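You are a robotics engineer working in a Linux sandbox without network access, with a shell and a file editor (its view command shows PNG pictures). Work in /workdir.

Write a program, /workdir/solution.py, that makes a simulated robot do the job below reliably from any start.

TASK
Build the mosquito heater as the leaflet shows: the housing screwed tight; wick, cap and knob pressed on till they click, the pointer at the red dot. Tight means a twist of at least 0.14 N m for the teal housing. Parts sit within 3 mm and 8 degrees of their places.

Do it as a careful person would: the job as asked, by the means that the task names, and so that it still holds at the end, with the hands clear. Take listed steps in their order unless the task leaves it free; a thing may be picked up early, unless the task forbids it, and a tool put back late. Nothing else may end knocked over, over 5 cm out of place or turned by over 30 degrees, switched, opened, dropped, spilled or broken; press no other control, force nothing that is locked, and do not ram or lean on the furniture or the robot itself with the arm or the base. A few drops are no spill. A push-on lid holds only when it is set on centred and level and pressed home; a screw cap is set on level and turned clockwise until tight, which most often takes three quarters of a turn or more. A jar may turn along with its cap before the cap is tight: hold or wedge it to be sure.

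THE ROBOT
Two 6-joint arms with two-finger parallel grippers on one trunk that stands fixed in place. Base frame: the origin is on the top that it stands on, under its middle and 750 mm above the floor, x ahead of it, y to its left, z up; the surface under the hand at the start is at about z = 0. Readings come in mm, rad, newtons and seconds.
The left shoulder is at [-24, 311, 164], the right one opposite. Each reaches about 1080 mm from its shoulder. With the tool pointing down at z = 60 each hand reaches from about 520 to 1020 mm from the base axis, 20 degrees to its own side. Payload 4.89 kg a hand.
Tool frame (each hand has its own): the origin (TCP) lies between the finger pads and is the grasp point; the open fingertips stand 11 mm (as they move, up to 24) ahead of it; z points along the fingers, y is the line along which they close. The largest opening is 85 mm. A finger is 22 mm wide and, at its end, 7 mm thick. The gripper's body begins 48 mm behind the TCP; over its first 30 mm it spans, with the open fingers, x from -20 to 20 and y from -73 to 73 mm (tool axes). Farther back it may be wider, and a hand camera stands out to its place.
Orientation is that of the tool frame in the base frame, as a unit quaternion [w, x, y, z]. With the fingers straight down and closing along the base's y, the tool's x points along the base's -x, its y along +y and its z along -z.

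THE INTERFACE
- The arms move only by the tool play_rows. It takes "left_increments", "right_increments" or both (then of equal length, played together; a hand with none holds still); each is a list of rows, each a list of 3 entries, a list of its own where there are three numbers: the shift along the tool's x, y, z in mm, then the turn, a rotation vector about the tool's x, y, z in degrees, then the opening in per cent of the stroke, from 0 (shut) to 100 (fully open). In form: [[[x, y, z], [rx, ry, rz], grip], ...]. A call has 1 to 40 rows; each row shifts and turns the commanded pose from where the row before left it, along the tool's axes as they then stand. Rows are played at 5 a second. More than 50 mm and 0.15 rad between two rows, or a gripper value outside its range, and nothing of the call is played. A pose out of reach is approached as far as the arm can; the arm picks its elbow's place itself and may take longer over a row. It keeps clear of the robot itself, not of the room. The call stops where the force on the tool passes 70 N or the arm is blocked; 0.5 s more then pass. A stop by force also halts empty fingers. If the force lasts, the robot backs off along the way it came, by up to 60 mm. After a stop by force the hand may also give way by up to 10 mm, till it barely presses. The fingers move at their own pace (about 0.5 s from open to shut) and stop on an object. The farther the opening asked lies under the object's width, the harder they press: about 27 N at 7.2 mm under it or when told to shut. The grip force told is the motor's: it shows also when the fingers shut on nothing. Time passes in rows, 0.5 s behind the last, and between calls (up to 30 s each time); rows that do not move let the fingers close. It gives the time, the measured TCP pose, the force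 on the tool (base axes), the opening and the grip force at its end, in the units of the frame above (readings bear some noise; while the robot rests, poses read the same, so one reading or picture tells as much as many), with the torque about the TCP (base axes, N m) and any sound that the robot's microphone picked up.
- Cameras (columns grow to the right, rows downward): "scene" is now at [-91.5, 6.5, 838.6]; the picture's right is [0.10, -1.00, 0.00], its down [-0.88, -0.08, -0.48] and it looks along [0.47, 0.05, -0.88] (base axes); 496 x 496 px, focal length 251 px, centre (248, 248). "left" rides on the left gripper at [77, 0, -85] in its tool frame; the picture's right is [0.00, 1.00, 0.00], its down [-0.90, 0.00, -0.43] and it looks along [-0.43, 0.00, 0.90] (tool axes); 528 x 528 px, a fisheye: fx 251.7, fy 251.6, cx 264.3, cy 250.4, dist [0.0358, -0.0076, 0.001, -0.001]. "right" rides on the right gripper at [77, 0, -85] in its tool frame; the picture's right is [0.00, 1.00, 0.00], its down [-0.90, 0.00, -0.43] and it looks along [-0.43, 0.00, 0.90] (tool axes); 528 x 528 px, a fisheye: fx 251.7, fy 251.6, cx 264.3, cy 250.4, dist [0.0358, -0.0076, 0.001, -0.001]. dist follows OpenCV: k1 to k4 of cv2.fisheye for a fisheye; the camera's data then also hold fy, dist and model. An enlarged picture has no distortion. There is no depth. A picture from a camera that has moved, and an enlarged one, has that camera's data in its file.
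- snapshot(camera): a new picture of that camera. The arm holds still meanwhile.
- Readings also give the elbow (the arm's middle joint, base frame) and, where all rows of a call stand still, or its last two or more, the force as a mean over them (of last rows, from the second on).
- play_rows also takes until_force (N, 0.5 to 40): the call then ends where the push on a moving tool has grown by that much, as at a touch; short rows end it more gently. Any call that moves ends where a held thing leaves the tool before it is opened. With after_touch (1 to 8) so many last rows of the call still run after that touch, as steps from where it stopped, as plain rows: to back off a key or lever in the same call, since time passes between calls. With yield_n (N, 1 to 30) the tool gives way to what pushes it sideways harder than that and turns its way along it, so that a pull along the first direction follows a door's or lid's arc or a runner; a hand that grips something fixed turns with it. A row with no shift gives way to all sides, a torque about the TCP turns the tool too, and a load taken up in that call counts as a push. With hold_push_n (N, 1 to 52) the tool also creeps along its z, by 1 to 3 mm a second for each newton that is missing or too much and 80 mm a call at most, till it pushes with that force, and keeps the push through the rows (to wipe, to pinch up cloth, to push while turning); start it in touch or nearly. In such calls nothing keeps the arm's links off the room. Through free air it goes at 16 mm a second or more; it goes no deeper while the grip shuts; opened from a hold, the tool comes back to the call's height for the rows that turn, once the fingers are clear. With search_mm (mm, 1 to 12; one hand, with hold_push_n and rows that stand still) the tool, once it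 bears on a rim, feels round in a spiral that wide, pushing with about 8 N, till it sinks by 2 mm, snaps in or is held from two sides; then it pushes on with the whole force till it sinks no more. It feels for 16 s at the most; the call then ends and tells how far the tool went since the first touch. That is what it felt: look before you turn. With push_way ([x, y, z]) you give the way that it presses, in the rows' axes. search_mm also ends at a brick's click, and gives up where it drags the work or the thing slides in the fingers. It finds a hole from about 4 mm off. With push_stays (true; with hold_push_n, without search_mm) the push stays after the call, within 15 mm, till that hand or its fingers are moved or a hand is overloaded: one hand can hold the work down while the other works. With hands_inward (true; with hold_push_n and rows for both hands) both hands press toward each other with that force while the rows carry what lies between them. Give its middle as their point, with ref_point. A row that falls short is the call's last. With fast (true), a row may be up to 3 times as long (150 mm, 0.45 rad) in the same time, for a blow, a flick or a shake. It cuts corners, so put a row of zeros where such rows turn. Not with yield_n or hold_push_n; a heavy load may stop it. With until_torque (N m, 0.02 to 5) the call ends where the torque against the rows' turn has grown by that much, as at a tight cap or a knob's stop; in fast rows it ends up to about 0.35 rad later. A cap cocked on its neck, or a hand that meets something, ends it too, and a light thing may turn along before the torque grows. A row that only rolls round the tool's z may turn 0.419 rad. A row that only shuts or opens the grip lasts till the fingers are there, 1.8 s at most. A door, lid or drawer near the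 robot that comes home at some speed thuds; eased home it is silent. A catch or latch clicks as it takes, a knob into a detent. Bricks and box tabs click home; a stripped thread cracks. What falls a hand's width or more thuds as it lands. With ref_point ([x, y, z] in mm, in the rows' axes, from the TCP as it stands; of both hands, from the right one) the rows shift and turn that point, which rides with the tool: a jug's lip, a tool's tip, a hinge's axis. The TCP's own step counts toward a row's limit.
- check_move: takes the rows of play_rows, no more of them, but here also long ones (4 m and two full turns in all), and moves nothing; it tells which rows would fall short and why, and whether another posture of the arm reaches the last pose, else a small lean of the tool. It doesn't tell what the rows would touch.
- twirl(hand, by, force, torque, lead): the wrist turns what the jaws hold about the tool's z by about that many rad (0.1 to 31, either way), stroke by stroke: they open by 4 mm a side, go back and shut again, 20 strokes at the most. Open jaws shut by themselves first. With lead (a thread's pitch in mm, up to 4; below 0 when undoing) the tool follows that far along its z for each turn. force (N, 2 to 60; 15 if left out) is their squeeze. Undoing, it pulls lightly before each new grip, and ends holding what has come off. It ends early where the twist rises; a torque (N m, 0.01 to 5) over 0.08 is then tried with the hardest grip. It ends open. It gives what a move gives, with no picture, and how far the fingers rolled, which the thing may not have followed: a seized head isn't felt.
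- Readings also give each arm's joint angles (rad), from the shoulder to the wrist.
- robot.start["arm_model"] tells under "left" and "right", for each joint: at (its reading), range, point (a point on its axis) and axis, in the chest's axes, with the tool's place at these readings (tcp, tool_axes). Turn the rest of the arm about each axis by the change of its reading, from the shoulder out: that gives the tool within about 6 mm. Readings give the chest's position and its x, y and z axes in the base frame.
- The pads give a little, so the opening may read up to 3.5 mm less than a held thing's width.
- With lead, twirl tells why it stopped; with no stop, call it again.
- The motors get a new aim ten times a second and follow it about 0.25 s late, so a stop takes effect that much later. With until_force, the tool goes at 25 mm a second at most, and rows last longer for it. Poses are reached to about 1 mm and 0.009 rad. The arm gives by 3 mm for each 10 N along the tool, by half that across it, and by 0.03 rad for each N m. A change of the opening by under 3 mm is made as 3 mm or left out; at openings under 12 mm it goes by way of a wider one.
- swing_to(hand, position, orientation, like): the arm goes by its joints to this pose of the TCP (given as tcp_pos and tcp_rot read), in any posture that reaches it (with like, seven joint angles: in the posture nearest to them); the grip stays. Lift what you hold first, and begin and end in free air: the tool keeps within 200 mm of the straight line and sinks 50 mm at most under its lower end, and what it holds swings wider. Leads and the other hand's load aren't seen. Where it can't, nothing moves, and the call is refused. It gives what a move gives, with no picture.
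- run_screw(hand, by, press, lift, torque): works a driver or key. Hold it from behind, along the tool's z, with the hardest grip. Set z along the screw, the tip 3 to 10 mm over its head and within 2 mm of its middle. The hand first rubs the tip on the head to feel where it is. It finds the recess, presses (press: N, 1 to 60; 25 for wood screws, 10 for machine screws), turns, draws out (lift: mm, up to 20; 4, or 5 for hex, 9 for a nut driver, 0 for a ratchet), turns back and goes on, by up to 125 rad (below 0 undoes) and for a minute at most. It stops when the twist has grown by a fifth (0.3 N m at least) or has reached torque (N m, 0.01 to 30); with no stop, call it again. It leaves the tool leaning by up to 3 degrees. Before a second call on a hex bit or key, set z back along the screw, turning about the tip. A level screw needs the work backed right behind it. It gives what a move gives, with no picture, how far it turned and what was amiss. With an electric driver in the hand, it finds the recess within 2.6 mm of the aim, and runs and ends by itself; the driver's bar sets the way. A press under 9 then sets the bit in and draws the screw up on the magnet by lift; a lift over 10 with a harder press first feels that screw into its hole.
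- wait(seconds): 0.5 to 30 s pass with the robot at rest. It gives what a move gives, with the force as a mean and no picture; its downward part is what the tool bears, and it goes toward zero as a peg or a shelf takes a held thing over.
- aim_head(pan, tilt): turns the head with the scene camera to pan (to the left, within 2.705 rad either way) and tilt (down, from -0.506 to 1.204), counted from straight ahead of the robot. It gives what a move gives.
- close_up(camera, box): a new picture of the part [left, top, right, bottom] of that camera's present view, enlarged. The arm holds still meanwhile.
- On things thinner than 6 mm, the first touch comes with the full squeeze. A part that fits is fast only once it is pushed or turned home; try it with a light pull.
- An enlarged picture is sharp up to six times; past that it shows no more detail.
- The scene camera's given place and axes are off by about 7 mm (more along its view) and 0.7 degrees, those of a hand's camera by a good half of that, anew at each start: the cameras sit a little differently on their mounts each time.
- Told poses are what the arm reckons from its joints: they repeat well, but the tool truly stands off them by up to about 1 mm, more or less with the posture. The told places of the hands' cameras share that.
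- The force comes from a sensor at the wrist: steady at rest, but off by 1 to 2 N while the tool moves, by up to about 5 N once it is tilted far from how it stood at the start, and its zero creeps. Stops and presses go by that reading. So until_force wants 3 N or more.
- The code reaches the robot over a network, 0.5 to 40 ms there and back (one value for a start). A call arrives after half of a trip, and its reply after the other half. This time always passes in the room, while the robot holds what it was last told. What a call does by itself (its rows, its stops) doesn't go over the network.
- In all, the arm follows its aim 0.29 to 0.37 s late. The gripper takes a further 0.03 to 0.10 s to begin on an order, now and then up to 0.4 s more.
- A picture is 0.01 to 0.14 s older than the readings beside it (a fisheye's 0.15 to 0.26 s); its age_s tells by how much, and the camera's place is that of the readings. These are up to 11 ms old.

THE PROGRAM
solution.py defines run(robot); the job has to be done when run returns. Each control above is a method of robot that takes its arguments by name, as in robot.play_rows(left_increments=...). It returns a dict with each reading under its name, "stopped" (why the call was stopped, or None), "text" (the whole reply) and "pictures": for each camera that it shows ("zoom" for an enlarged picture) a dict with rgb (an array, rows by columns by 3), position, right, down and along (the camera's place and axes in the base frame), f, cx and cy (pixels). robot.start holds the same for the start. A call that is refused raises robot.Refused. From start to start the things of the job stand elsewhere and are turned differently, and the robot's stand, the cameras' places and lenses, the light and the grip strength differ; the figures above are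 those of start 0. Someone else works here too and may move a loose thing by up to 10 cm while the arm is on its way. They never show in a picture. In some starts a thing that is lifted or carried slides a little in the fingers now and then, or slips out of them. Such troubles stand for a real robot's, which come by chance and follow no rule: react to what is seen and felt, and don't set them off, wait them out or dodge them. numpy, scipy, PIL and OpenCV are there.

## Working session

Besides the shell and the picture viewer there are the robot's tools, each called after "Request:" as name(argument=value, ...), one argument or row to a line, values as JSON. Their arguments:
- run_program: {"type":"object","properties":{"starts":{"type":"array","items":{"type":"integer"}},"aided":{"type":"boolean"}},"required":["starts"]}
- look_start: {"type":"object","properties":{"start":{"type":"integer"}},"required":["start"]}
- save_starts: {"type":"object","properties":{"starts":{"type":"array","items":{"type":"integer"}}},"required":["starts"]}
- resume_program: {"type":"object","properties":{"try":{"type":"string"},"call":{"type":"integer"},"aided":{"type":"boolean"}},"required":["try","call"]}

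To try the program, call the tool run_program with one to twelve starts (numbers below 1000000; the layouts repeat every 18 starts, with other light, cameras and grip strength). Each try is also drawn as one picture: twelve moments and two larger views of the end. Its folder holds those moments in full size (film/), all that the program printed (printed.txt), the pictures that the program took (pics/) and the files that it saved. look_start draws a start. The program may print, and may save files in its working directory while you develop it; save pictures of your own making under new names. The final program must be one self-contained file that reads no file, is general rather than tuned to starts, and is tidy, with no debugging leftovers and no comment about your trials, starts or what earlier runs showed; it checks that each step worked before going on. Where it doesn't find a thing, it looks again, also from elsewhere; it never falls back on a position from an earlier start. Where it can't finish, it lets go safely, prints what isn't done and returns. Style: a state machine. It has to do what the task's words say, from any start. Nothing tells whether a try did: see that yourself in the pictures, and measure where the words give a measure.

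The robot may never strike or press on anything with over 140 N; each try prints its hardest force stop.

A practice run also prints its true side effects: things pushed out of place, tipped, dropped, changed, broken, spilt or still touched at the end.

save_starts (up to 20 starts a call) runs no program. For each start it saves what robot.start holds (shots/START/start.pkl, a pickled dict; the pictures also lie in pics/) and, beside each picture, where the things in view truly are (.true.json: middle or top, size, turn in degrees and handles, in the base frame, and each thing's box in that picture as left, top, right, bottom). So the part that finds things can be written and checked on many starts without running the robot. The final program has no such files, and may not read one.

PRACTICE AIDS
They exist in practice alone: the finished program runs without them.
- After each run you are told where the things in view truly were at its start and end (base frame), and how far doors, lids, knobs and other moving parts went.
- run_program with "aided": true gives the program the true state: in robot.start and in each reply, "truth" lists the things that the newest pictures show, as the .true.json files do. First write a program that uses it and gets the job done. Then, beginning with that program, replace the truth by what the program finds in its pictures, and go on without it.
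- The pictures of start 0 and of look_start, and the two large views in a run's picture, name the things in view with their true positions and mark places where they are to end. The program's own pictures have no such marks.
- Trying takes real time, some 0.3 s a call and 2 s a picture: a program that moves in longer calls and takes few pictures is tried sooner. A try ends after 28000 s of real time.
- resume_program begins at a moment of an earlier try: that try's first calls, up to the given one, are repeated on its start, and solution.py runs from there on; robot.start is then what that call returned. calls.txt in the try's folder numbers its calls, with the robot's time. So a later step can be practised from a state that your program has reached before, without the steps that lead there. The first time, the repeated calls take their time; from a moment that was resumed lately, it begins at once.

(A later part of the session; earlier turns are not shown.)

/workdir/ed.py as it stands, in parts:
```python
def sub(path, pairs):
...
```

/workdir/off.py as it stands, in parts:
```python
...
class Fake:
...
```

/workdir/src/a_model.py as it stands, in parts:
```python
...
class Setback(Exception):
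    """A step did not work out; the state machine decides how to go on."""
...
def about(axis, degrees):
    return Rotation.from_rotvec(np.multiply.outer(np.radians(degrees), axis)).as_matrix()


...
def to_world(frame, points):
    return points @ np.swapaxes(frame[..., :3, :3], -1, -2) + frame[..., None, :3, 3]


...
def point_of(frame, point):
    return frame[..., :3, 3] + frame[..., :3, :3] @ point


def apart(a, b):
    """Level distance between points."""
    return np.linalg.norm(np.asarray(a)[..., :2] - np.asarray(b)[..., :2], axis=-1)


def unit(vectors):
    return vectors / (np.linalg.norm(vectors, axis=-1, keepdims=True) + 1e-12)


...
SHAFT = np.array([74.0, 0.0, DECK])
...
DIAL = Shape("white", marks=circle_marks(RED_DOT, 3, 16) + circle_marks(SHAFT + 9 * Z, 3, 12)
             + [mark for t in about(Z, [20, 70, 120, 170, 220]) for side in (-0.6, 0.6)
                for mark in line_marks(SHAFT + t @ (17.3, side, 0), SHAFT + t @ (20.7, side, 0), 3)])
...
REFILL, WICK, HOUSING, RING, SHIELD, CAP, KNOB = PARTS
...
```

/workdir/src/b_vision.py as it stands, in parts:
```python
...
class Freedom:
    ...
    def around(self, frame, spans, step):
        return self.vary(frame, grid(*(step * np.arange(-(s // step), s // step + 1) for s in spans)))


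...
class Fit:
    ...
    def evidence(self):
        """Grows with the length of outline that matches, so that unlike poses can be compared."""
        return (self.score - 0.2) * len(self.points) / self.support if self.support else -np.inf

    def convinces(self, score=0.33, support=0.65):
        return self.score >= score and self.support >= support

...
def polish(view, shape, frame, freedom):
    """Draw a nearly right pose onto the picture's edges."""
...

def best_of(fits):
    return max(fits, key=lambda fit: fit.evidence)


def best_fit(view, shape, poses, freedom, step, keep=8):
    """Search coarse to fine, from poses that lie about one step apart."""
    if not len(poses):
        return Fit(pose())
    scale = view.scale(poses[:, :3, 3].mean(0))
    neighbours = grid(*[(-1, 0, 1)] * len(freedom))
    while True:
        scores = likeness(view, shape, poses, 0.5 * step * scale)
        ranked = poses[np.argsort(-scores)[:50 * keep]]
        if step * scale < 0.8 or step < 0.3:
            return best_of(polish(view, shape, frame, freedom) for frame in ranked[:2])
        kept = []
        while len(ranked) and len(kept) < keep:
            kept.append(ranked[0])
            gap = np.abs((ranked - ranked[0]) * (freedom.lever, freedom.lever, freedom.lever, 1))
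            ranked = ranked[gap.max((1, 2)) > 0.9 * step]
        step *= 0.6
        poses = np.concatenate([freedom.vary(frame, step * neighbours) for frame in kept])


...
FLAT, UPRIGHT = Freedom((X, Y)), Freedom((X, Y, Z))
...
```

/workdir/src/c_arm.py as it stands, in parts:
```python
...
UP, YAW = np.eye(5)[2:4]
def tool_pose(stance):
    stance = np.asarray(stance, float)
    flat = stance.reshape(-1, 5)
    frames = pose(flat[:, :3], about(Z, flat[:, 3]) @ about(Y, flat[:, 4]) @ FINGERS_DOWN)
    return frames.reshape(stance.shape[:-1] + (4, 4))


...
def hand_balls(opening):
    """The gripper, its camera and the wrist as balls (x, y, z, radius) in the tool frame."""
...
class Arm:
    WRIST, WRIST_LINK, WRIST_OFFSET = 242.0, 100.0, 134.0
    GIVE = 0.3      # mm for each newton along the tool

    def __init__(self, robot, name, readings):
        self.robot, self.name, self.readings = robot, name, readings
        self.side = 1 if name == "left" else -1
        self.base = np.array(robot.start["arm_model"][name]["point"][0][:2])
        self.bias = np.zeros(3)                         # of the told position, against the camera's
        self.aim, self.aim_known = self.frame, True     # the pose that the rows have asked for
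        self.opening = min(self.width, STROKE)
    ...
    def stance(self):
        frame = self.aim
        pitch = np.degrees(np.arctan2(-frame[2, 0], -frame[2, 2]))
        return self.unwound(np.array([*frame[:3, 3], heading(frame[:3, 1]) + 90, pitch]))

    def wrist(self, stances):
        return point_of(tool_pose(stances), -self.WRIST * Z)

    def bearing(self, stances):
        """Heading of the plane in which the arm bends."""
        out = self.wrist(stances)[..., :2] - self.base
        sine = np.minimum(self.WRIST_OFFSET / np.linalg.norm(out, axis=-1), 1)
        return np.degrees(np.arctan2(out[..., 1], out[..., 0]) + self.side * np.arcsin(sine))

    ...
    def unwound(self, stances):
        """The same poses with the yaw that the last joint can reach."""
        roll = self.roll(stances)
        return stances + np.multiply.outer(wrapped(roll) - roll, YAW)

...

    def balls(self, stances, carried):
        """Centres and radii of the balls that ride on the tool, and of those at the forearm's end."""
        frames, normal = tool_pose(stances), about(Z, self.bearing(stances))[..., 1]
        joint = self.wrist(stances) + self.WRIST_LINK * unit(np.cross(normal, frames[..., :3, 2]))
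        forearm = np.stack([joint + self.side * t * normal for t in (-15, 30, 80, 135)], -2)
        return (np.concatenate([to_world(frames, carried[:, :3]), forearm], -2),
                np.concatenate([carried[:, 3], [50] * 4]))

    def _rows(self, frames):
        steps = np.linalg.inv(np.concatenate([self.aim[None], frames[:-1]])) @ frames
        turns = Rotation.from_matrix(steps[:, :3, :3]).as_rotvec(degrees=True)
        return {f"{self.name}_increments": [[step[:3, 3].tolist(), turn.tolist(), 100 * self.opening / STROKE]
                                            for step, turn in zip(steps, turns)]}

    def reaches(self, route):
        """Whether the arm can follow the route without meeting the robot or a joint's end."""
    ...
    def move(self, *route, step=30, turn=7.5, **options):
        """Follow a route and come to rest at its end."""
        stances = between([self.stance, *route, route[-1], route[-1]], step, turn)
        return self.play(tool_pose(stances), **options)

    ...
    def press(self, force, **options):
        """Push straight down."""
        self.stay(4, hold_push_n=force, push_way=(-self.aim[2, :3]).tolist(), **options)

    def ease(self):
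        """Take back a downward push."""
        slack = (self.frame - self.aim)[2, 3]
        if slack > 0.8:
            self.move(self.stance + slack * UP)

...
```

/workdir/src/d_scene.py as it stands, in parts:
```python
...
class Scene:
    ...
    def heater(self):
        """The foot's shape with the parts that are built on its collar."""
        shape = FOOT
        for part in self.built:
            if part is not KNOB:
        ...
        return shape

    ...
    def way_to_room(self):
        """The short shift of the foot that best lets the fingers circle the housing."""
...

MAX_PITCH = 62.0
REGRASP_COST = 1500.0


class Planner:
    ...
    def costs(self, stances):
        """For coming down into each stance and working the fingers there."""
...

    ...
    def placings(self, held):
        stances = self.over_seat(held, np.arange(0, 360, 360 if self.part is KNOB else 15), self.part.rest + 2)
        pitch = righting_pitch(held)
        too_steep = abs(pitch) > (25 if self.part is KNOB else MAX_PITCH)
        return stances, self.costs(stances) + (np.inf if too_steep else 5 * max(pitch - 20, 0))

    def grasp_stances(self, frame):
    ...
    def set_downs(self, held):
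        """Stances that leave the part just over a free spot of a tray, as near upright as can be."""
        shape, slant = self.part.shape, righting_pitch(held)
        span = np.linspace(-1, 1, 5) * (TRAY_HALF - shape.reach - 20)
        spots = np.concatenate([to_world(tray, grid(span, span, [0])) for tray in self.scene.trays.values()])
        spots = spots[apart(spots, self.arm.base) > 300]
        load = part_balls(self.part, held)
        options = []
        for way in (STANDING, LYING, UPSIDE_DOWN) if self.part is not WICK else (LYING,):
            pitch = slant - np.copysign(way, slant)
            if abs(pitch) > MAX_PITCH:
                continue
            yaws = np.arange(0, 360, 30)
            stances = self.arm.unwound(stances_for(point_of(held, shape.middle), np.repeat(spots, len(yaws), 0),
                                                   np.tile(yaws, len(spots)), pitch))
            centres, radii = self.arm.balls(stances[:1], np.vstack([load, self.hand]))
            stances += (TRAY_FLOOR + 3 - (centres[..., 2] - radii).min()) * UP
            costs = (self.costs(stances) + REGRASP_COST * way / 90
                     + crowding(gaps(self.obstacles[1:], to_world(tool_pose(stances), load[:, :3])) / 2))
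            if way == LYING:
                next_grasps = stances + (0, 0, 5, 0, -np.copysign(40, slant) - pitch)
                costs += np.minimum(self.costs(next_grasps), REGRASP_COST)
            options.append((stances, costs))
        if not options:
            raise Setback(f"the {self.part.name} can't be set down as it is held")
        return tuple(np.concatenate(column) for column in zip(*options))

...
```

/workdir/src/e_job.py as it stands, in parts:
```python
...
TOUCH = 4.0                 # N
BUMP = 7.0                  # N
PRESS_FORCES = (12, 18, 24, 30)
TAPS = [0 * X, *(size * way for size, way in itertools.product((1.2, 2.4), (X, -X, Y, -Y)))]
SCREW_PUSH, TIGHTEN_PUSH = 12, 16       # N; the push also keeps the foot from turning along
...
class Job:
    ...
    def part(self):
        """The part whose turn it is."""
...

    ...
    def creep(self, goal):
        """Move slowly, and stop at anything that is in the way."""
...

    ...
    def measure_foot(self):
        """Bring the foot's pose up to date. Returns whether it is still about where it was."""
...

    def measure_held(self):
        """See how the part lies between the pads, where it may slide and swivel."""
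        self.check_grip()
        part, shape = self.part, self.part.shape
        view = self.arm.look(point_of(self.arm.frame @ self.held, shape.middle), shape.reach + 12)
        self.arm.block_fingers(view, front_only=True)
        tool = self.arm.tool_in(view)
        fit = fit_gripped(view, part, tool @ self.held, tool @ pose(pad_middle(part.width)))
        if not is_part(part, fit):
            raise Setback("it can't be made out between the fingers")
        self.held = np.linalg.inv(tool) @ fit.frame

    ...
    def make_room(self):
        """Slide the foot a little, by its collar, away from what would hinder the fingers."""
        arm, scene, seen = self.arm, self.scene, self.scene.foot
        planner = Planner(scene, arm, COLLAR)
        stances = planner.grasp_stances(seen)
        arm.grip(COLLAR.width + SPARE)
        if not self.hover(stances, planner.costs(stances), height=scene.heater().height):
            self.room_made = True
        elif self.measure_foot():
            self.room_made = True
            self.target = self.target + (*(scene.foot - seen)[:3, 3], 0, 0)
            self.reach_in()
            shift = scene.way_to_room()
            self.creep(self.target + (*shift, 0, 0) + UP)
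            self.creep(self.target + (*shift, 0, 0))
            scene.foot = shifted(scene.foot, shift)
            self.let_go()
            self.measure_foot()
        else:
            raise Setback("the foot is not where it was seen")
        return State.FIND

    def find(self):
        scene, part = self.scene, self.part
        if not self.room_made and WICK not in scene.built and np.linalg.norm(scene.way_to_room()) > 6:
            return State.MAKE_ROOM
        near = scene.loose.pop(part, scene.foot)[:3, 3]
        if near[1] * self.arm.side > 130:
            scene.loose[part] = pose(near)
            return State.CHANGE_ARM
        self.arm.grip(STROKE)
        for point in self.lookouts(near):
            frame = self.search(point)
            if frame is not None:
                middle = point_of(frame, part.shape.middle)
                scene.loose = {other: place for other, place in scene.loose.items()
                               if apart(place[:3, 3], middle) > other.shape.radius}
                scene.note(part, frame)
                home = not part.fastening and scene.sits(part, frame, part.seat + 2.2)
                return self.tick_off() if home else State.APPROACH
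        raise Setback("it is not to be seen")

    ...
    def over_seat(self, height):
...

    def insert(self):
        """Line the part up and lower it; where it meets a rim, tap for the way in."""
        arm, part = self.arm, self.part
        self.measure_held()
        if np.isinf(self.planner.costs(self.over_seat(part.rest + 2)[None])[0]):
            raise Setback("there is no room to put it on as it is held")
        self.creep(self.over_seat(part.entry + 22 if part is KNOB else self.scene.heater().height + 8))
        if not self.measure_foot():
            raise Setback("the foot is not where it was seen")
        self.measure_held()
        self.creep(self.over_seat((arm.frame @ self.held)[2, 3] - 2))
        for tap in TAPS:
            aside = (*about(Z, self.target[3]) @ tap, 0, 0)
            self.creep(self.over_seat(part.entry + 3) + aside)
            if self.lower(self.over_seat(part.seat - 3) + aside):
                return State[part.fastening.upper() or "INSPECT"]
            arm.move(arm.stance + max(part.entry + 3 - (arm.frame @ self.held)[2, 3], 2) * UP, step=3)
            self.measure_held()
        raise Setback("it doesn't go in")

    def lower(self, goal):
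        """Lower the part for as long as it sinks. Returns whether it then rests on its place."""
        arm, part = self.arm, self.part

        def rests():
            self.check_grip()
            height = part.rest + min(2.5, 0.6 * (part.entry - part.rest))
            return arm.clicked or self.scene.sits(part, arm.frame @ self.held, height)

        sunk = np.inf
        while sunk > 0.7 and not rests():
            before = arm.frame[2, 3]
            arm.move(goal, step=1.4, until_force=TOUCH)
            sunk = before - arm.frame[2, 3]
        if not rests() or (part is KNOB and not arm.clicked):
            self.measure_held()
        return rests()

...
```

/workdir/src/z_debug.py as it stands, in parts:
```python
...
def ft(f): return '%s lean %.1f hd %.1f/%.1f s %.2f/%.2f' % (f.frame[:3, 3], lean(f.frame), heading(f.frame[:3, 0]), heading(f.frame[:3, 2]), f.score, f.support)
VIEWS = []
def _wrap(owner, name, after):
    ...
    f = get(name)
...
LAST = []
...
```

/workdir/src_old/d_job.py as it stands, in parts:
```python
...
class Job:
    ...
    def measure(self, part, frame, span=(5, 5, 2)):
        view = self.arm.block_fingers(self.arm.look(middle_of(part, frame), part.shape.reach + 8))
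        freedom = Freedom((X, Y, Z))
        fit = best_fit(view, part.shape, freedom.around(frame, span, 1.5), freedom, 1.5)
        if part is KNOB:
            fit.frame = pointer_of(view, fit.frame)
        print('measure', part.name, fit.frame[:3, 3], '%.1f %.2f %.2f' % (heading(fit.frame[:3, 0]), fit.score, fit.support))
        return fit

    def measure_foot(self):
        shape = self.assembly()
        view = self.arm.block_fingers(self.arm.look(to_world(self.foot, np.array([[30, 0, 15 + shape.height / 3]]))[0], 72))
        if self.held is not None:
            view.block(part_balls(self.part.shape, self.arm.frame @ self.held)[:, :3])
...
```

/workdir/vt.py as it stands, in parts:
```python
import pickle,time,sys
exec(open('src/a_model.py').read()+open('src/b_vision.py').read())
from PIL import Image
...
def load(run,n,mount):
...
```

```bash
cd /workdir && cat src/z_debug.py ed.py lg.sh off.py && ls runs | tail -8 && cat tab.py show.py
```

```text
# ---- development logging
import pickle, traceback, time
np.set_printoptions(precision=2, suppress=True, linewidth=170)
class Logged:
    def __init__(s, robot, n=0): s.r, s.start, s.Refused, s.n = robot, robot.start, robot.Refused, n
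    def __getattr__(s, name):
        def call(**kw):
            r = getattr(s.r, name)(**kw); s.n += 1
            if name == 'check_move' and 'fall short' in r['text']: print('  #%d check:' % s.n, len(list(kw.values())[0]), r['text'].replace('\n', ' ')[:150])
            if 'clock' in r:
                h = kw.get('hand') or ('left' if 'left_increments' in kw else 'right')
                opts = {k: v for k, v in kw.items() if 'increments' not in k and k != 'push_way'}
                extra = [l for l in r['text'].split('\n') if not l.startswith(('left_', 'right_', 'chest', 'head', 'clock', 'truth', 'left joints', 'right joints'))]
                extra = [e for e in extra if e.strip()]
                if set(opts) - {'until_force'} or extra or r['stopped'] or np.linalg.norm(r[h + '_ft_force']) > 5:
                    print('  #%d %s' % (s.n, h[0]), r[h + '_tcp_pos'], 'F', r[h + '_ft_force'], 'Tz', r[h + '_ft_torque'][2], 'w', r[h + '_grip_width'], r[h + '_finger_force'], *opts.values(), *[e.replace('; the commanded pose now lies on the row\'s line, as far along as the tool got', '').replace('the force on the tool changed by as much as was asked','touch') for e in extra])
            return r
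        return call
def ft(f): return '%s lean %.1f hd %.1f/%.1f s %.2f/%.2f' % (f.frame[:3, 3], lean(f.frame), heading(f.frame[:3, 0]), heading(f.frame[:3, 2]), f.score, f.support)
VIEWS = []
def _wrap(owner, name, after):
    get = owner.get if isinstance(owner, dict) else lambda n: getattr(owner, n)
    f = get(name)
    def g(*a, **k):
        r = f(*a, **k); after(r, *a); return r
    if isinstance(owner, dict): owner[name] = g
    else: setattr(owner, name, g)
G = globals()
_wrap(Arm, 'look', lambda v, a, *_: VIEWS.append(v.told))
_wrap(G, 'fit_loose', lambda f, v, p, *_: print('  v%d loose' % len(VIEWS), p.name, ft(f)))
for _n in ('find_foot', 'find_tray', 'find_leaflet'): _wrap(G, _n, lambda f, *_, n=_n: print('  v%d' % len(VIEWS), n, ft(f)))
_wrap(Arm, 'calibrate', lambda f, a, *_: print('  mount', a.mount[:3, 3], Rotation.from_matrix(a.mount[:3, :3]).as_rotvec(degrees=True), 'cam', a.camera[:3, 3], 'bias', a.bias, None if f is None else f[:3, 3]))
_wrap(Job, 'take_stock', lambda r, *_: print('  stock', *['%s %s %.2f' % (p.name, np.round(f.frame[:2, 3]), f.score) for p, f in r]))
_wrap(Job, 'hover', lambda r, j, s, c, *_: print('  hover', r, j.target, '%.0f' % c.min(), np.isfinite(c).sum()))
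LAST = []
_conv = Fit.convinces
def _c(s, *a): LAST[:] = [s]; return _conv(s, *a)
Fit.convinces = _c
_wrap(Job, 'measure_foot', lambda r, j: print('  v%d foot' % len(VIEWS), r, ft(LAST[0])))
_mh = Job.measure_held
def _m(j):
    old = j.held
    try: _mh(j)
    finally:
        if j.held is not None: print('  v%d held' % len(VIEWS), j.held[:3, 3], 'd', (j.held - old)[:3, 3], 'tilt %.1f s %.2f/%.2f' % (righting_pitch(j.held), LAST[0].score, LAST[0].support), 'at', to_local(j.scene.seat(j.part, 0), (j.arm.frame @ j.held)[:3, 3]))
Job.measure_held = _m
_wrap(Job, 'lower', lambda r, j, *_: print('  lowered', r, to_local(j.scene.seat(j.part, 0), (j.arm.frame @ j.held)[:3, 3]), 'hd %.1f' % heading((np.linalg.inv(j.scene.seat(j.part, 0)) @ j.arm.frame @ j.held)[:3, 0])))
STATES = {}
def _state(name):
    f = getattr(Job, name)
    def g(j):
        print('%s %s %s call %d t %.0f cpu %.0f' % (name.upper(), j.part.name, j.arm.name, j.robot.n, j.arm.readings['clock'], time.process_time()), flush=True)
        s = j.scene
        STATES[j.robot.n] = pickle.dumps(dict(state=name.upper(), cur=j.arm.name, job={k: getattr(j, k) for k in ('held', 'target', 'setbacks')},
            scene={k: getattr(s, k) for k in ('leaflet', 'foot', 'trays', 'holders')}, loose={p.name: f for p, f in s.loose.items()}, built=len(s.built),
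            arms={a.name: dict({k: getattr(a, k) for k in ('mount', 'camera', 'opening', 'bias', 'calibrated', 'aim', 'aim_known', 'clicked', 'base')}, lens={k: v for k, v in a.lens.items() if k != 'rgb'}) for a in (j.arm, j.idle_arm)}))
        pickle.dump(STATES, open('states.pkl', 'wb'))
        return f(j)
    setattr(Job, name, g)
for _s in State:
    if _s is not State.END: _state(_s.name.lower())
def restore(robot, blob, n):
    d = pickle.loads(blob); robot = Logged(robot, n + 1); robot.start = dict(robot.r.wait(seconds=0.5))
    robot.start['arm_model'] = {h: {'point': [d['arms'][h]['base']]} for h in d['arms']}
    for h in d['arms']: d['arms'][h]['lens']['rgb'] = np.zeros((528, 528, 3))
    robot.start['pictures'] = {h: d['arms'][h]['lens'] for h in d['arms']}
    j = Job(robot)
    for a in (j.arm, j.idle_arm): a.__dict__.update(d['arms'][a.name])
    if j.arm.name != d['cur']: j.arm, j.idle_arm = j.idle_arm, j.arm
    j.__dict__.update(d['job']); j.scene.__dict__.update(d['scene'])
    j.scene.loose = {p: d['loose'][p.name] for p in PARTS if p.name in d['loose']}; j.scene.built = PARTS[:d['built']]
    return j, State[d['state']]
def go_on(j, state):
    first = [True]; ca = j.change_arm
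    def entry():
        if first: first.clear(); return state
        return ca()
    j.change_arm = entry; j.run()
def run(robot):
    if 'BLOB' in G: go_on(*restore(robot, BLOB, CALL))
    else: Job(Logged(robot)).run()
def sub(path, pairs):
    s=open(path).read()
    for a,b in pairs:
        if isinstance(a,tuple):
            i=s.index(a[0]); k=s.index(a[1],i) if a[1] else len(s); s=s[:i]+b+s[k:]
        else:
            assert s.count(a)==1,(path,a,s.count(a)); s=s.replace(a,b)
    open(path,'w').write(s)
#!/bin/bash
# lg.sh run: the unusual lines of a try's log
python3 - "$@" <<'P'
import sys,re,glob
for run in sys.argv[1:]:
  for d in sorted(glob.glob('runs/%s'%run)):
    print('=====',d); st=''
    for l in open(d+'/printed.txt'):
        l=l.rstrip(); show=False
        if re.match('[A-Z_]+ ',l): st=l; show=l.startswith(('SET_DOWN','MAKE_ROOM','GIVE','WITHDRAW'))
        elif not l.startswith(' '): show=True
        elif 'False' in l or 'check:' in l or ('heard' in l and 'snap' not in l): show=True
        elif 'stopped' in l and not re.search('4.0 stopped|0.1 stopped',l): show=True
        elif ' held ' in l:
            d3=[float(x) for x in re.search(r' d \[(.*?)\]',l).group(1).split()]; show=max(map(abs,d3))>0.9
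        if show: print((' '.join(st.split()[:2]+st.split()[4:5])+':' if l.startswith(' ') else '')+re.sub(' +',' ',l)[:190])
P
import pickle,glob,json,time,sys
exec(''.join(open(f).read() for f in sorted(glob.glob('src/[a-e]_*.py'))))
from PIL import Image
np.set_printoptions(precision=2,suppress=True,linewidth=170)
def folder(run): return glob.glob('runs/%s*'%run)[0]
def states(run): return {k:pickle.loads(v) for k,v in pickle.load(open(folder(run)+'/states.pkl','rb')).items()}
class Fake:
    Refused=KeyError
def job(run,call):
    d=states(run)[call]; r=Fake(); r.start={'arm_model':{h:{'point':[a['base']]} for h,a in d['arms'].items()},'pictures':{}}
    for h,a in d['arms'].items():
        a['lens']['rgb']=np.zeros((528,528,3)); r.start['pictures'][h]=a['lens']
        r.start.update({h+'_tcp_pos':a['aim'][:3,3]-a['bias'],h+'_tcp_rot':np.roll(Rotation.from_matrix(a['aim'][:3,:3]).as_quat(),1),h+'_grip_width':a['opening'] or PARTS[min(d['built'],6)].width})
    j=Job(r)
    for a in (j.arm,j.idle_arm): a.__dict__.update(d['arms'][a.name])
    if j.arm.name!=d['cur']: j.arm,j.idle_arm=j.idle_arm,j.arm
    j.__dict__.update(d['job']); j.scene.__dict__.update(d['scene'])
    j.scene.loose={p:d['loose'][p.name] for p in PARTS if p.name in d['loose']}; j.scene.built=PARTS[:d['built']]
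    return j
def vw(run,i,mount):
    p=sorted(glob.glob(folder(run)+'/pics/*zoom.png'),key=lambda p:int(p.split('/')[-1].split('_')[0]))[i-1]
    d=json.load(open(p[:-3]+'json')); d['rgb']=np.array(Image.open(p).convert('RGB')); return View(d,mount)
def overlay(view,shape,frame,k=2,col=(255,255,0),gamma=1):
    im=cv2.resize((255*(view.rgb/255)**gamma).astype(np.uint8),None,fx=k,fy=k,interpolation=cv2.INTER_CUBIC)
    p,t,v=outline(shape,frame[None],view.eye,3); px,_=drawn(view,frame,p[0],t[0])
    for x,y in px[v[0]]: cv2.circle(im,(int(round((x+.5)*k-.5)),int(round((y+.5)*k-.5))),1,col,-1)
    return im
def ft(f): return '%s lean %.1f hd %.1f/%.1f s %.2f/%.2f' % (f.frame[:3, 3], lean(f.frame), heading(f.frame[:3, 0]), heading(f.frame[:3, 2]), f.score, f.support)
def put(ims,n=3):
    ims=list(ims)+[ims[0]*0]*(-len(ims)%n)
    Image.fromarray(np.vstack([np.hstack(ims[i:i+n]) for i in range(0,len(ims),n)])).save('/tmp/m.png')
011_start15
012_start15
013_start15
014_start15
015_start1
016_start2
016_start3
016_start7
import pickle,json,numpy as np,sys
np.set_printoptions(precision=2,suppress=True)
for i in map(int,sys.argv[1:]):
    d=pickle.load(open(f'shots/{i}/start.pkl','rb'))
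    p=d['pictures']['scene']
    print('==',i,'cam',p['position'],p['along'],p['f'],p['rgb'].shape,'head',d.get('head pan, tilt'),'chest',d['chest position'],d['chest axes'][0], list(d['pictures']))
    print('  L',d['left_tcp_pos'],d['left_tcp_rot'],'R',d['right_tcp_pos'],d['right_tcp_rot'], d['arm_model']['left']['point'][0],d['arm_model']['right']['point'][0])
    th={}
    for c in ['scene','left','right']:
        try:
            for t in json.load(open(f'shots/{i}/pics/000_{c}.true.json'))['things']:
                th[t['name']]=t
        except Exception as e: print(e)
    print('   ','; '.join(f"{n.split()[-1]} {[int(x) for x in t['centre'][:2]]} {t.get('yaw'):.0f}" for n,t in sorted(th.items()) if 'shirt' not in n and 'laundry' not in n))
import sys,glob
from PIL import Image
run=sys.argv[1]; fs=sorted(glob.glob('runs/%s*/pics/*zoom.png'%run),key=lambda p:int(p.split('/')[-1].split('_')[0]))
ims=[Image.open(fs[int(i)-1]).convert('RGB') for i in sys.argv[2:]]; n=min(len(ims),4); s=400
W=Image.new('RGB',(s*n,s*((len(ims)+n-1)//n)))
for i,im in enumerate(ims): W.paste(im.resize((s,s),Image.LANCZOS),(s*(i%n),s*(i//n)))
W.save('/tmp/m.png'); print(len(fs))
```

```bash
cd /workdir && python3 - <<'E'
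import pickle,numpy as np,glob
np.set_printoptions(precision=1,suppress=True,linewidth=150)
s=pickle.load(open('shots/2/start.pkl','rb'))
for side in ('left','right'):
    m=s['arm_model'][side]
    for k,v in m.items(): print(side,k,np.array(v).tolist() if k!='x' else v)
print(s.keys())
E
ls shots; nproc
```

```text
left at [0.45082, 0.3077, 0.0, 1.23255, 1.54043, 1.57062, 0.45082]
left range [[-2.96706, 2.96706], [-1.65806, 1.95477], [0.0, 0.0], [0.03491, 2.86234], [-1.15192, 4.76475], [-2.96706, 2.96706], [-3.05433, 3.05433]]
left point [[60.0, 420.0, 0.0], [-0.1, 295.8, 0.0], [-0.1, 295.8, 0.0], [172.8, 357.6, 405.1], [525.5, 186.9, 417.0], [470.2, 72.6, 417.0], [560.2, 29.0, 317.0]]
left axis [[0.0, 0.0, -1.0], [0.4356, 0.9001, 0.0], [0.0, 0.0, 0.0], [0.4356, 0.9001, 0.0], [-0.4356, -0.9001, 0.0], [0.9001, -0.4356, 0.0001], [0.0, 0.0002, 1.0]]
left slides [False, False, False, False, False, False, False]
left tcp [560.2, 29.0, 175.0]
left tool_axes [[-1.0, -0.0001, 0.0], [-0.0001, 1.0, -0.0002], [0.0, -0.0002, -1.0]]
right at [-0.29269, 0.16319, 0.0, 1.56573, 1.7291, 1.57307, -0.2899]
right range [[-2.96706, 2.96706], [-1.65806, 1.95477], [0.0, 0.0], [0.03491, 2.86234], [-1.15192, 4.76475], [-2.96706, 2.96706], [-3.05433, 3.05433]]
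right point [[60.0, -420.0, 0.0], [99.8, -287.9, 0.0], [99.8, -287.9, 0.0], [128.1, -433.2, 419.4], [498.8, -544.9, 357.7], [535.4, -423.3, 357.7], [631.1, -452.4, 257.7]]
right axis [[0.0, 0.0, 1.0], [0.2886, 0.9575, 0.0], [0.0, 0.0, 0.0], [0.2886, 0.9575, 0.0], [-0.2886, -0.9575, 0.0], [-0.9575, 0.2886, -0.0002], [-0.0005, -0.0023, -1.0]]
right slides [False, False, False, False, False, False, False]
right tcp [631.1, -452.8, 115.7]
right tool_axes [[-1.0, 0.0029, 0.0004], [0.0029, 1.0, -0.0023], [-0.0005, -0.0023, -1.0]]
dict_keys(['stopped', 'text', 'clock', 'left_tcp_pos', 'left_tcp_rot', 'left_ft_force', 'left_ft_torque', 'left_grip_width', 'left_finger_force', 'left_joint angles', 'left_elbow', 'right_tcp_pos', 'right_tcp_rot', 'right_ft_force', 'right_ft_torque', 'right_grip_width', 'right_finger_force', 'right_joint angles', 'right_elbow', 'chest position', 'chest axes', 'head pan, tilt', 'pictures', 'arm_model'])
0
1
10
1002
11
12
13
14
15
16
17
18
19
2
21
25
27
28
3
36
38
4
45
46
5
54
56
6
63
7
8
9
2
```

```bash
cd /workdir && grep -A14 "^MAKE_ROOM" runs/016*/printed.txt | cut -c1-220 | head -60; python3 tab.py 13 16 | grep -v "^==" | cut -c1-400
```

```text
runs/016_start3/printed.txt:MAKE_ROOM refill right call 22 t 41 cpu 10
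runs/016_start3/printed.txt-  hover True [102.32  -2.27  48.23  -0.     0.  ] 21 19
runs/016_start3/printed.txt-  v9 foot True [102.15  -2.74   0.  ] lean 0.0 hd -94.9/0.0 s 0.65/0.93
runs/016_start3/printed.txt-  #30 r [102.0, -2.9, 48.6] F [1.7, 0.1, 1.3] Tz -0.04 w 48.8 27.1 7.0 stopped in row 2 (right hand): touch
runs/016_start3/printed.txt-  #31 r [135.8, -2.5, 48.5] F [0.4, 0.2, 0.8] Tz -0.01 w 48.8 26.5 7.0 stopped in row 9 (right hand): touch
runs/016_start3/printed.txt-refill, make_room: something is in the hand's way
runs/016_start3/printed.txt-RECOVER refill right call 31 t 60 cpu 10
runs/016_start3/printed.txt-FIND refill right call 33 t 64 cpu 10
runs/016_start3/printed.txt-  v10 find_tray [ 46.16 175.78   0.  ] lean 0.0 hd -7.2/0.0 s 0.63/0.97
runs/016_start3/printed.txt-  stock refill [ 11. 215.] 0.56 wick [  2. 141.] 0.37 housing [ 83. 191.] 0.59
runs/016_start3/printed.txt-  v11 loose refill [ 10.78 215.25   5.  ] lean 0.0 hd 0.0/0.0 s 0.51/0.88
runs/016_start3/printed.txt-  v11 loose refill [  9.78 215.48  55.38] lean 180.0 hd 180.0/0.0 s 0.40/0.72
runs/016_start3/printed.txt-APPROACH refill right call 38 t 68 cpu 12
runs/016_start3/printed.txt-  hover True [ 10.78 215.25  45.5   15.     0.  ] 75 70
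runs/016_start3/printed.txt-  v12 loose refill [ 10.41 214.66   5.  ] lean 0.0 hd 0.0/0.0 s 0.57/0.91
--
runs/016_start7/printed.txt:MAKE_ROOM refill right call 22 t 40 cpu 9
runs/016_start7/printed.txt-  hover True [123.3   23.83  48.23   0.     0.  ] 0 60
runs/016_start7/printed.txt-  v9 foot True [122.89  23.62   0.  ] lean 0.0 hd -89.2/0.0 s 0.70/0.93
runs/016_start7/printed.txt-  #30 r [128.9, 24.8, 48.6] F [0.7, 0.3, 0.0] Tz 0.01 w 49.2 31.5 7.0 stopped in row 3 (right hand): touch
runs/016_start7/printed.txt-  #31 r [130.7, 24.5, 48.7] F [1.4, -0.5, -0.2] Tz -0.01 w 49.2 31.4 7.0 stopped in row 3 (right hand): touch
runs/016_start7/printed.txt-refill, make_room: something is in the hand's way
runs/016_start7/printed.txt-RECOVER refill right call 31 t 57 cpu 9
runs/016_start7/printed.txt-FIND refill right call 33 t 61 cpu 9
runs/016_start7/printed.txt-  v10 find_tray [ 39.34 196.02   0.  ] lean 0.0 hd -0.4/0.0 s 0.63/0.96
runs/016_start7/printed.txt-  stock refill [ -1. 231.] 0.45 wick [ -1. 156.] 0.36 housing [ 74. 216.] 0.60
runs/016_start7/printed.txt-  v11 loose refill [ -0.46 231.22   5.  ] lean 0.0 hd 0.0/0.0 s 0.43/0.80
runs/016_start7/printed.txt-  v11 loose refill [ -1.12 231.44  56.07] lean 180.0 hd 180.0/0.0 s 0.38/0.63
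runs/016_start7/printed.txt-  v12 loose refill [  1.53 267.39  28.18] lean 88.9 hd -99.5/-100.0 s 0.28/0.48
runs/016_start7/printed.txt-  v12 loose refill [ -8.05 211.    29.85] lean 93.3 hd 79.8/81.0 s 0.16/0.35
runs/016_start7/printed.txt-  v13 loose refill [ -1.09 231.42  56.12] lean 180.0 hd 180.0/0.0 s 0.38/0.65
  L [466.2, -89.6, 324.5] [0.0, -0.001, 1.0, 0.0] R [469.4, -494.1, 310.0] [0.0, 0.0, 1.0, 0.0] [60.0, 420.0, 0.0] [60.0, -420.0, 0.0]
    ring [33, -186] -87; shield [37, -261] -87; foot [102, 1] -85; leaflet [310, -10] -90; housing [81, 216] -91; knob [112, -267] -17; cap [108, -192] -87; refill [7, 233] -91
  L [560.7, -17.5, 326.7] [0.0, 0.0, 1.0, 0.0] R [483.5, -607.6, 353.7] [-0.001, -0.001, 1.0, 0.001] [60.0, 420.0, 0.0] [60.0, -420.0, 0.0]
    ring [13, -202] -87; shield [17, -277] -87; foot [106, -18] -90; leaflet [310, -10] -90; housing [143, 193] -90; knob [92, -283] -17; cap [88, -208] -87; refill [68, 207] -90
```

```bash
cd /workdir && awk '/^CARRY knob/,0' runs/016_start3/printed.txt | cut -c1-200 | head -60
```

```text
CARRY knob left call 270 t 478 cpu 80
  v77 held [-0.06 -0.1  26.9 ] d [-0.14 -0.1  -0.  ] tilt -0.7 s 0.63/0.97 at [-44.83 195.13  24.9 ]
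  hover True [123.66 -75.17  54.4   39.51  -0.67] 118 1
  v78 foot True [137.21  -1.94   0.  ] lean 0.0 hd -100.0/0.0 s 0.58/0.88
INSERT knob left call 274 t 483 cpu 81
  v79 held [-0.12 -0.13 26.9 ] d [-0.06 -0.03 -0.  ] tilt -0.7 s 0.67/0.95 at [  0.27   0.02 155.  ]
  v80 foot True [136.4   -1.82   0.  ] lean 0.0 hd -99.7/0.0 s 0.43/0.76
  v81 held [-0.16 -0.09 26.9 ] d [-0.04  0.03 -0.  ] tilt -1.0 s 0.66/1.00 at [-1.27 -0.89 54.4 ]
  #281 l [124.0, -76.1, 59.6] F [-0.6, -0.8, 0.6] Tz 0.04 w 28.0 26.9 4.0 stopped in row 5 (left hand): touch
  #282 l [123.7, -76.5, 59.3] F [-0.3, -0.5, 0.5] Tz 0.03 w 28.0 27.2 4.0 stopped in row 4 (left hand): touch
  v82 held [-0.12 -0.13 26.9 ] d [ 0.04 -0.04  0.  ] tilt -0.7 s 0.59/0.95 at [ 0.13  0.33 32.4 ]
  lowered False [ 0.13  0.33 32.4 ] hd 0.1
  v83 held [-0.11 -0.1  26.9 ] d [ 0.01  0.04 -0.  ] tilt -0.8 s 0.61/0.95 at [-0.15 -0.3  36.3 ]
  #287 l [125.4, -75.5, 60.7] F [0.0, -0.2, 0.6] Tz 0.02 w 28.0 26.9 4.0 stopped in row 5 (left hand): touch
  #288 l [125.4, -75.5, 60.7] F [0.4, -0.2, 0.8] Tz 0.03 w 28.0 26.9 4.0 stopped in row 3 (left hand): touch
  v84 held [-0.18 -0.14 26.9 ] d [-0.07 -0.04 -0.  ] tilt -0.9 s 0.57/0.95 at [-1.07 -0.81 33.8 ]
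  lowered False [-1.07 -0.81 33.8 ] hd -0.1
  v85 held [-0.18 -0.09 26.9 ] d [ 0.    0.05 -0.  ] tilt -1.1 s 0.59/0.99 at [-1.1 -1.1 35.8]
  #293 l [122.9, -77.5, 58.8] F [-0.2, -0.1, 0.4] Tz 0.02 w 28.0 26.7 4.0 stopped in row 5 (left hand): touch
  #294 l [122.9, -77.4, 58.8] F [0.2, 0.0, -0.4] Tz 0.02 w 28.0 27.1 4.0 stopped in row 3 (left hand): touch
  v86 held [ 0.37 -0.08 26.26] d [ 0.55  0.01 -0.64] tilt -1.1 s 0.60/0.97 at [ 0.44  0.79 32.56]
  lowered False [ 0.44  0.79 32.56] hd 0.3
  v87 held [ 0.46 -0.06 26.26] d [ 0.09  0.02 -0.  ] tilt -0.5 s 0.63/0.96 at [ 0.4   0.53 35.36]
  #299 l [123.4, -75.7, 52.3] F [0.4, -0.7, 0.9] Tz 0.04 w 28.0 27.1 4.0 stopped in row 10 (left hand): touch
  v88 held [ 0.43 -0.07 26.26] d [-0.03 -0.01  0.  ] tilt -0.5 s 0.63/1.00 at [ 0.62 -0.71 26.05]
  lowered True [ 0.62 -0.71 26.05] hd -0.0
PRESS knob left call 300 t 517 cpu 87
  #301 l [123.5, -76.6, 52.1] F [-0.7, 1.2, 12.3] Tz 0.05 w 28.0 27.3 12
  #302 l [123.0, -75.9, 51.0] F [0.4, 2.3, 15.7] Tz 0.05 w 28.0 27.1 18 heard: snap
INSPECT knob left call 302 t 520 cpu 87
  v89 loose knob [123.32 -74.6   24.32] lean 0.0 hd 170.4/0.0 s 0.76/0.98
WITHDRAW knob left call 306 t 525 cpu 88
The heater is built.
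```

```bash
cd /workdir && cat > /tmp/e1.py <<'E'
from ed import sub
sub('src/b_vision.py',[
('''def best_of(fits):
    return max(fits, key=lambda fit: fit.evidence)
''','''def best_of(fits):
    """Of the fits that score about the best, the one with the most evidence."""
    top = max(fit.score for fit in fits)
    return max((fit for fit in fits if fit.score >= top - 0.05), key=lambda fit: fit.evidence)
'''),
('return best_of(polish(view, shape, frame, freedom) for frame in ranked[:2])','return best_of([polish(view, shape, frame, freedom) for frame in ranked[:2]])'),
])
sub('src/c_arm.py',[
('''    WRIST, WRIST_LINK, WRIST_OFFSET = 242.0, 100.0, 134.0
''','''    SHOULDER_HEIGHT, UPPER_ARM, FOREARM = 164.0, 425.0, 392.0
    WRIST, WRIST_LINK, WRIST_OFFSET = 242.0, 100.0, 134.0
'''),
(('    def balls(self','    def _rows'),'''    def balls(self, stances, carried):
        """Centres and radii of the balls that ride on the tool, and of those on wrist and forearm."""
        frames, plane = tool_pose(stances), about(Z, self.bearing(stances))
        ahead, normal = plane[..., 0], plane[..., 1]
        joint = self.wrist(stances) + self.WRIST_LINK * unit(np.cross(normal, frames[..., :3, 2]))
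        links = [joint + self.side * t * normal for t in (-15, 30, 80, self.WRIST_OFFSET)]
        out, up = apart(links[-1], self.base), links[-1][..., 2] - self.SHOULDER_HEIGHT
        span = np.hypot(out, up)
        cosine = (self.FOREARM ** 2 + span ** 2 - self.UPPER_ARM ** 2) / (2 * self.FOREARM * span)
        slope = (np.arccos(np.clip(cosine, -1, 1)) - np.arctan2(up, out))[..., None]
        links += [links[-1] + t * (np.sin(slope) * Z - np.cos(slope) * ahead) for t in (55, 110, 165, 220)]
        return (np.concatenate([to_world(frames, carried[:, :3]), np.stack(links, -2)], -2),
                np.concatenate([carried[:, 3], [50] * len(links)]))

'''),
])
sub('src/d_scene.py',[
('''MAX_PITCH = 62.0
''','''MAX_PITCH = 62.0
SEEING_PITCH = (-35.0, 46.0)    # beyond these the hand hides the heater from its camera
'''),
('''        too_steep = abs(pitch) > (25 if self.part is KNOB else MAX_PITCH)
        return stances, self.costs(stances) + (np.inf if too_steep else 5 * max(pitch - 20, 0))
''','''        least, most = (-25, 25) if self.part is KNOB else SEEING_PITCH
        return stances, self.costs(stances) + (5 * max(pitch - 20, 0) if least < pitch < most else np.inf)
'''),
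('''                next_grasps = stances + (0, 0, 5, 0, -np.copysign(40, slant) - pitch)
''','''                next_grasps = self.arm.unwound(stances + (0, 0, 5, 180 * (slant < 0), -48 - pitch))
'''),
])
sub('src/e_job.py',[
('''    def measure_held(self):''','''    def measure_dial(self):
        """Sharpen the foot's place by the dial alone, unless the heater hides it."""
        view = self.view(point_of(self.scene.foot, SHAFT), 35)
        fit = best_fit(view, DIAL, FLAT.around(self.scene.foot, (2, 2), 1), FLAT, 1)
        if fit.convinces(0.4, 0.8):
            self.scene.foot = fit.frame

    def measure_held(self):'''),
('''            self.creep(self.target + (*shift, 0, 0) + UP)
            self.creep(self.target + (*shift, 0, 0))
''','''            arm.move(self.target + 4 * UP, step=2)
            self.creep(self.target + (*shift, 0, 0) + 4 * UP)
            arm.move(self.target + (*shift, 0, 0) - UP, step=1.4, until_force=TOUCH)
'''),
('"""Slide the foot a little, by its collar,','"""Move the foot a little, by its collar,'),
('np.linalg.norm(scene.way_to_room()) > 6','np.linalg.norm(scene.way_to_room()) > 14'),
('''        self.creep(self.over_seat(part.entry + 22 if part is KNOB else self.scene.heater().height + 8))
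        if not self.measure_foot():
            raise Setback("the foot is not where it was seen")
''','''        if part is KNOB:
            self.measure_dial()
            self.creep(self.over_seat(part.entry + 35))
            self.measure_dial()
        else:
            self.creep(self.over_seat(self.scene.heater().height + 8))
            if not self.measure_foot():
                raise Setback("the foot is not where it was seen")
'''),
('''        if not rests() or (part is KNOB and not arm.clicked):
''','''        if not rests():
            arm.press(NUDGE)
            arm.ease()
        if not rests() or (part is KNOB and not arm.clicked):
'''),
('''BUMP = 7.0                  # N
''','''BUMP = 7.0                  # N
NUDGE = 8.0                 # N; enough to slide down a chamfer
'''),
])
sub('src/z_debug.py',[
("_mh = Job.measure_held","_wrap(Job, 'measure_dial', lambda r, j: print('  v%d dial' % len(VIEWS), point_of(LAST[0].frame, SHAFT), ft(LAST[0])))\n_mh = Job.measure_held"),
("('held', 'target', 'setbacks')","('held', 'target', 'setbacks', 'room_made')"),
])
E
PYTHONPATH=. python3 /tmp/e1.py && ./mk.sh && python3 - <<'E'
from off import *
import pickle
s=pickle.load(open('shots/2/start.pkl','rb'))
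r=Fake(); r.start=s
j=Job(r)
for a in (j.arm,j.idle_arm):
    c,rad=a.balls(a.stance[None],hand_balls(85)); print(c[0,-8:], s[a.name+'_elbow'], c[0,-5]+392*unit(c[0,-1]-c[0,-5]))
E
```

```text
[[463.66  58.98 581.  ]
 [483.27  99.48 581.  ]
 [505.06 144.49 581.  ]
 [528.6  193.09 581.  ]
 [479.12 217.05 579.32]
 [429.64 241.01 577.63]
 [380.16 264.96 575.95]
 [330.68 288.92 574.27]] [173.0, 358.1, 568.9] [175.95 363.85 569.  ]
[[ 539.73 -409.48  521.6 ]
 [ 526.7  -452.55  521.6 ]
 [ 512.22 -500.41  521.6 ]
 [ 496.58 -552.1   521.6 ]
 [ 444.59 -536.37  530.26]
 [ 392.61 -520.64  538.93]
 [ 340.62 -504.91  547.59]
 [ 288.63 -489.18  556.26]] [128.0, -433.1, 582.8] [ 126.06 -439.99  583.36]
```

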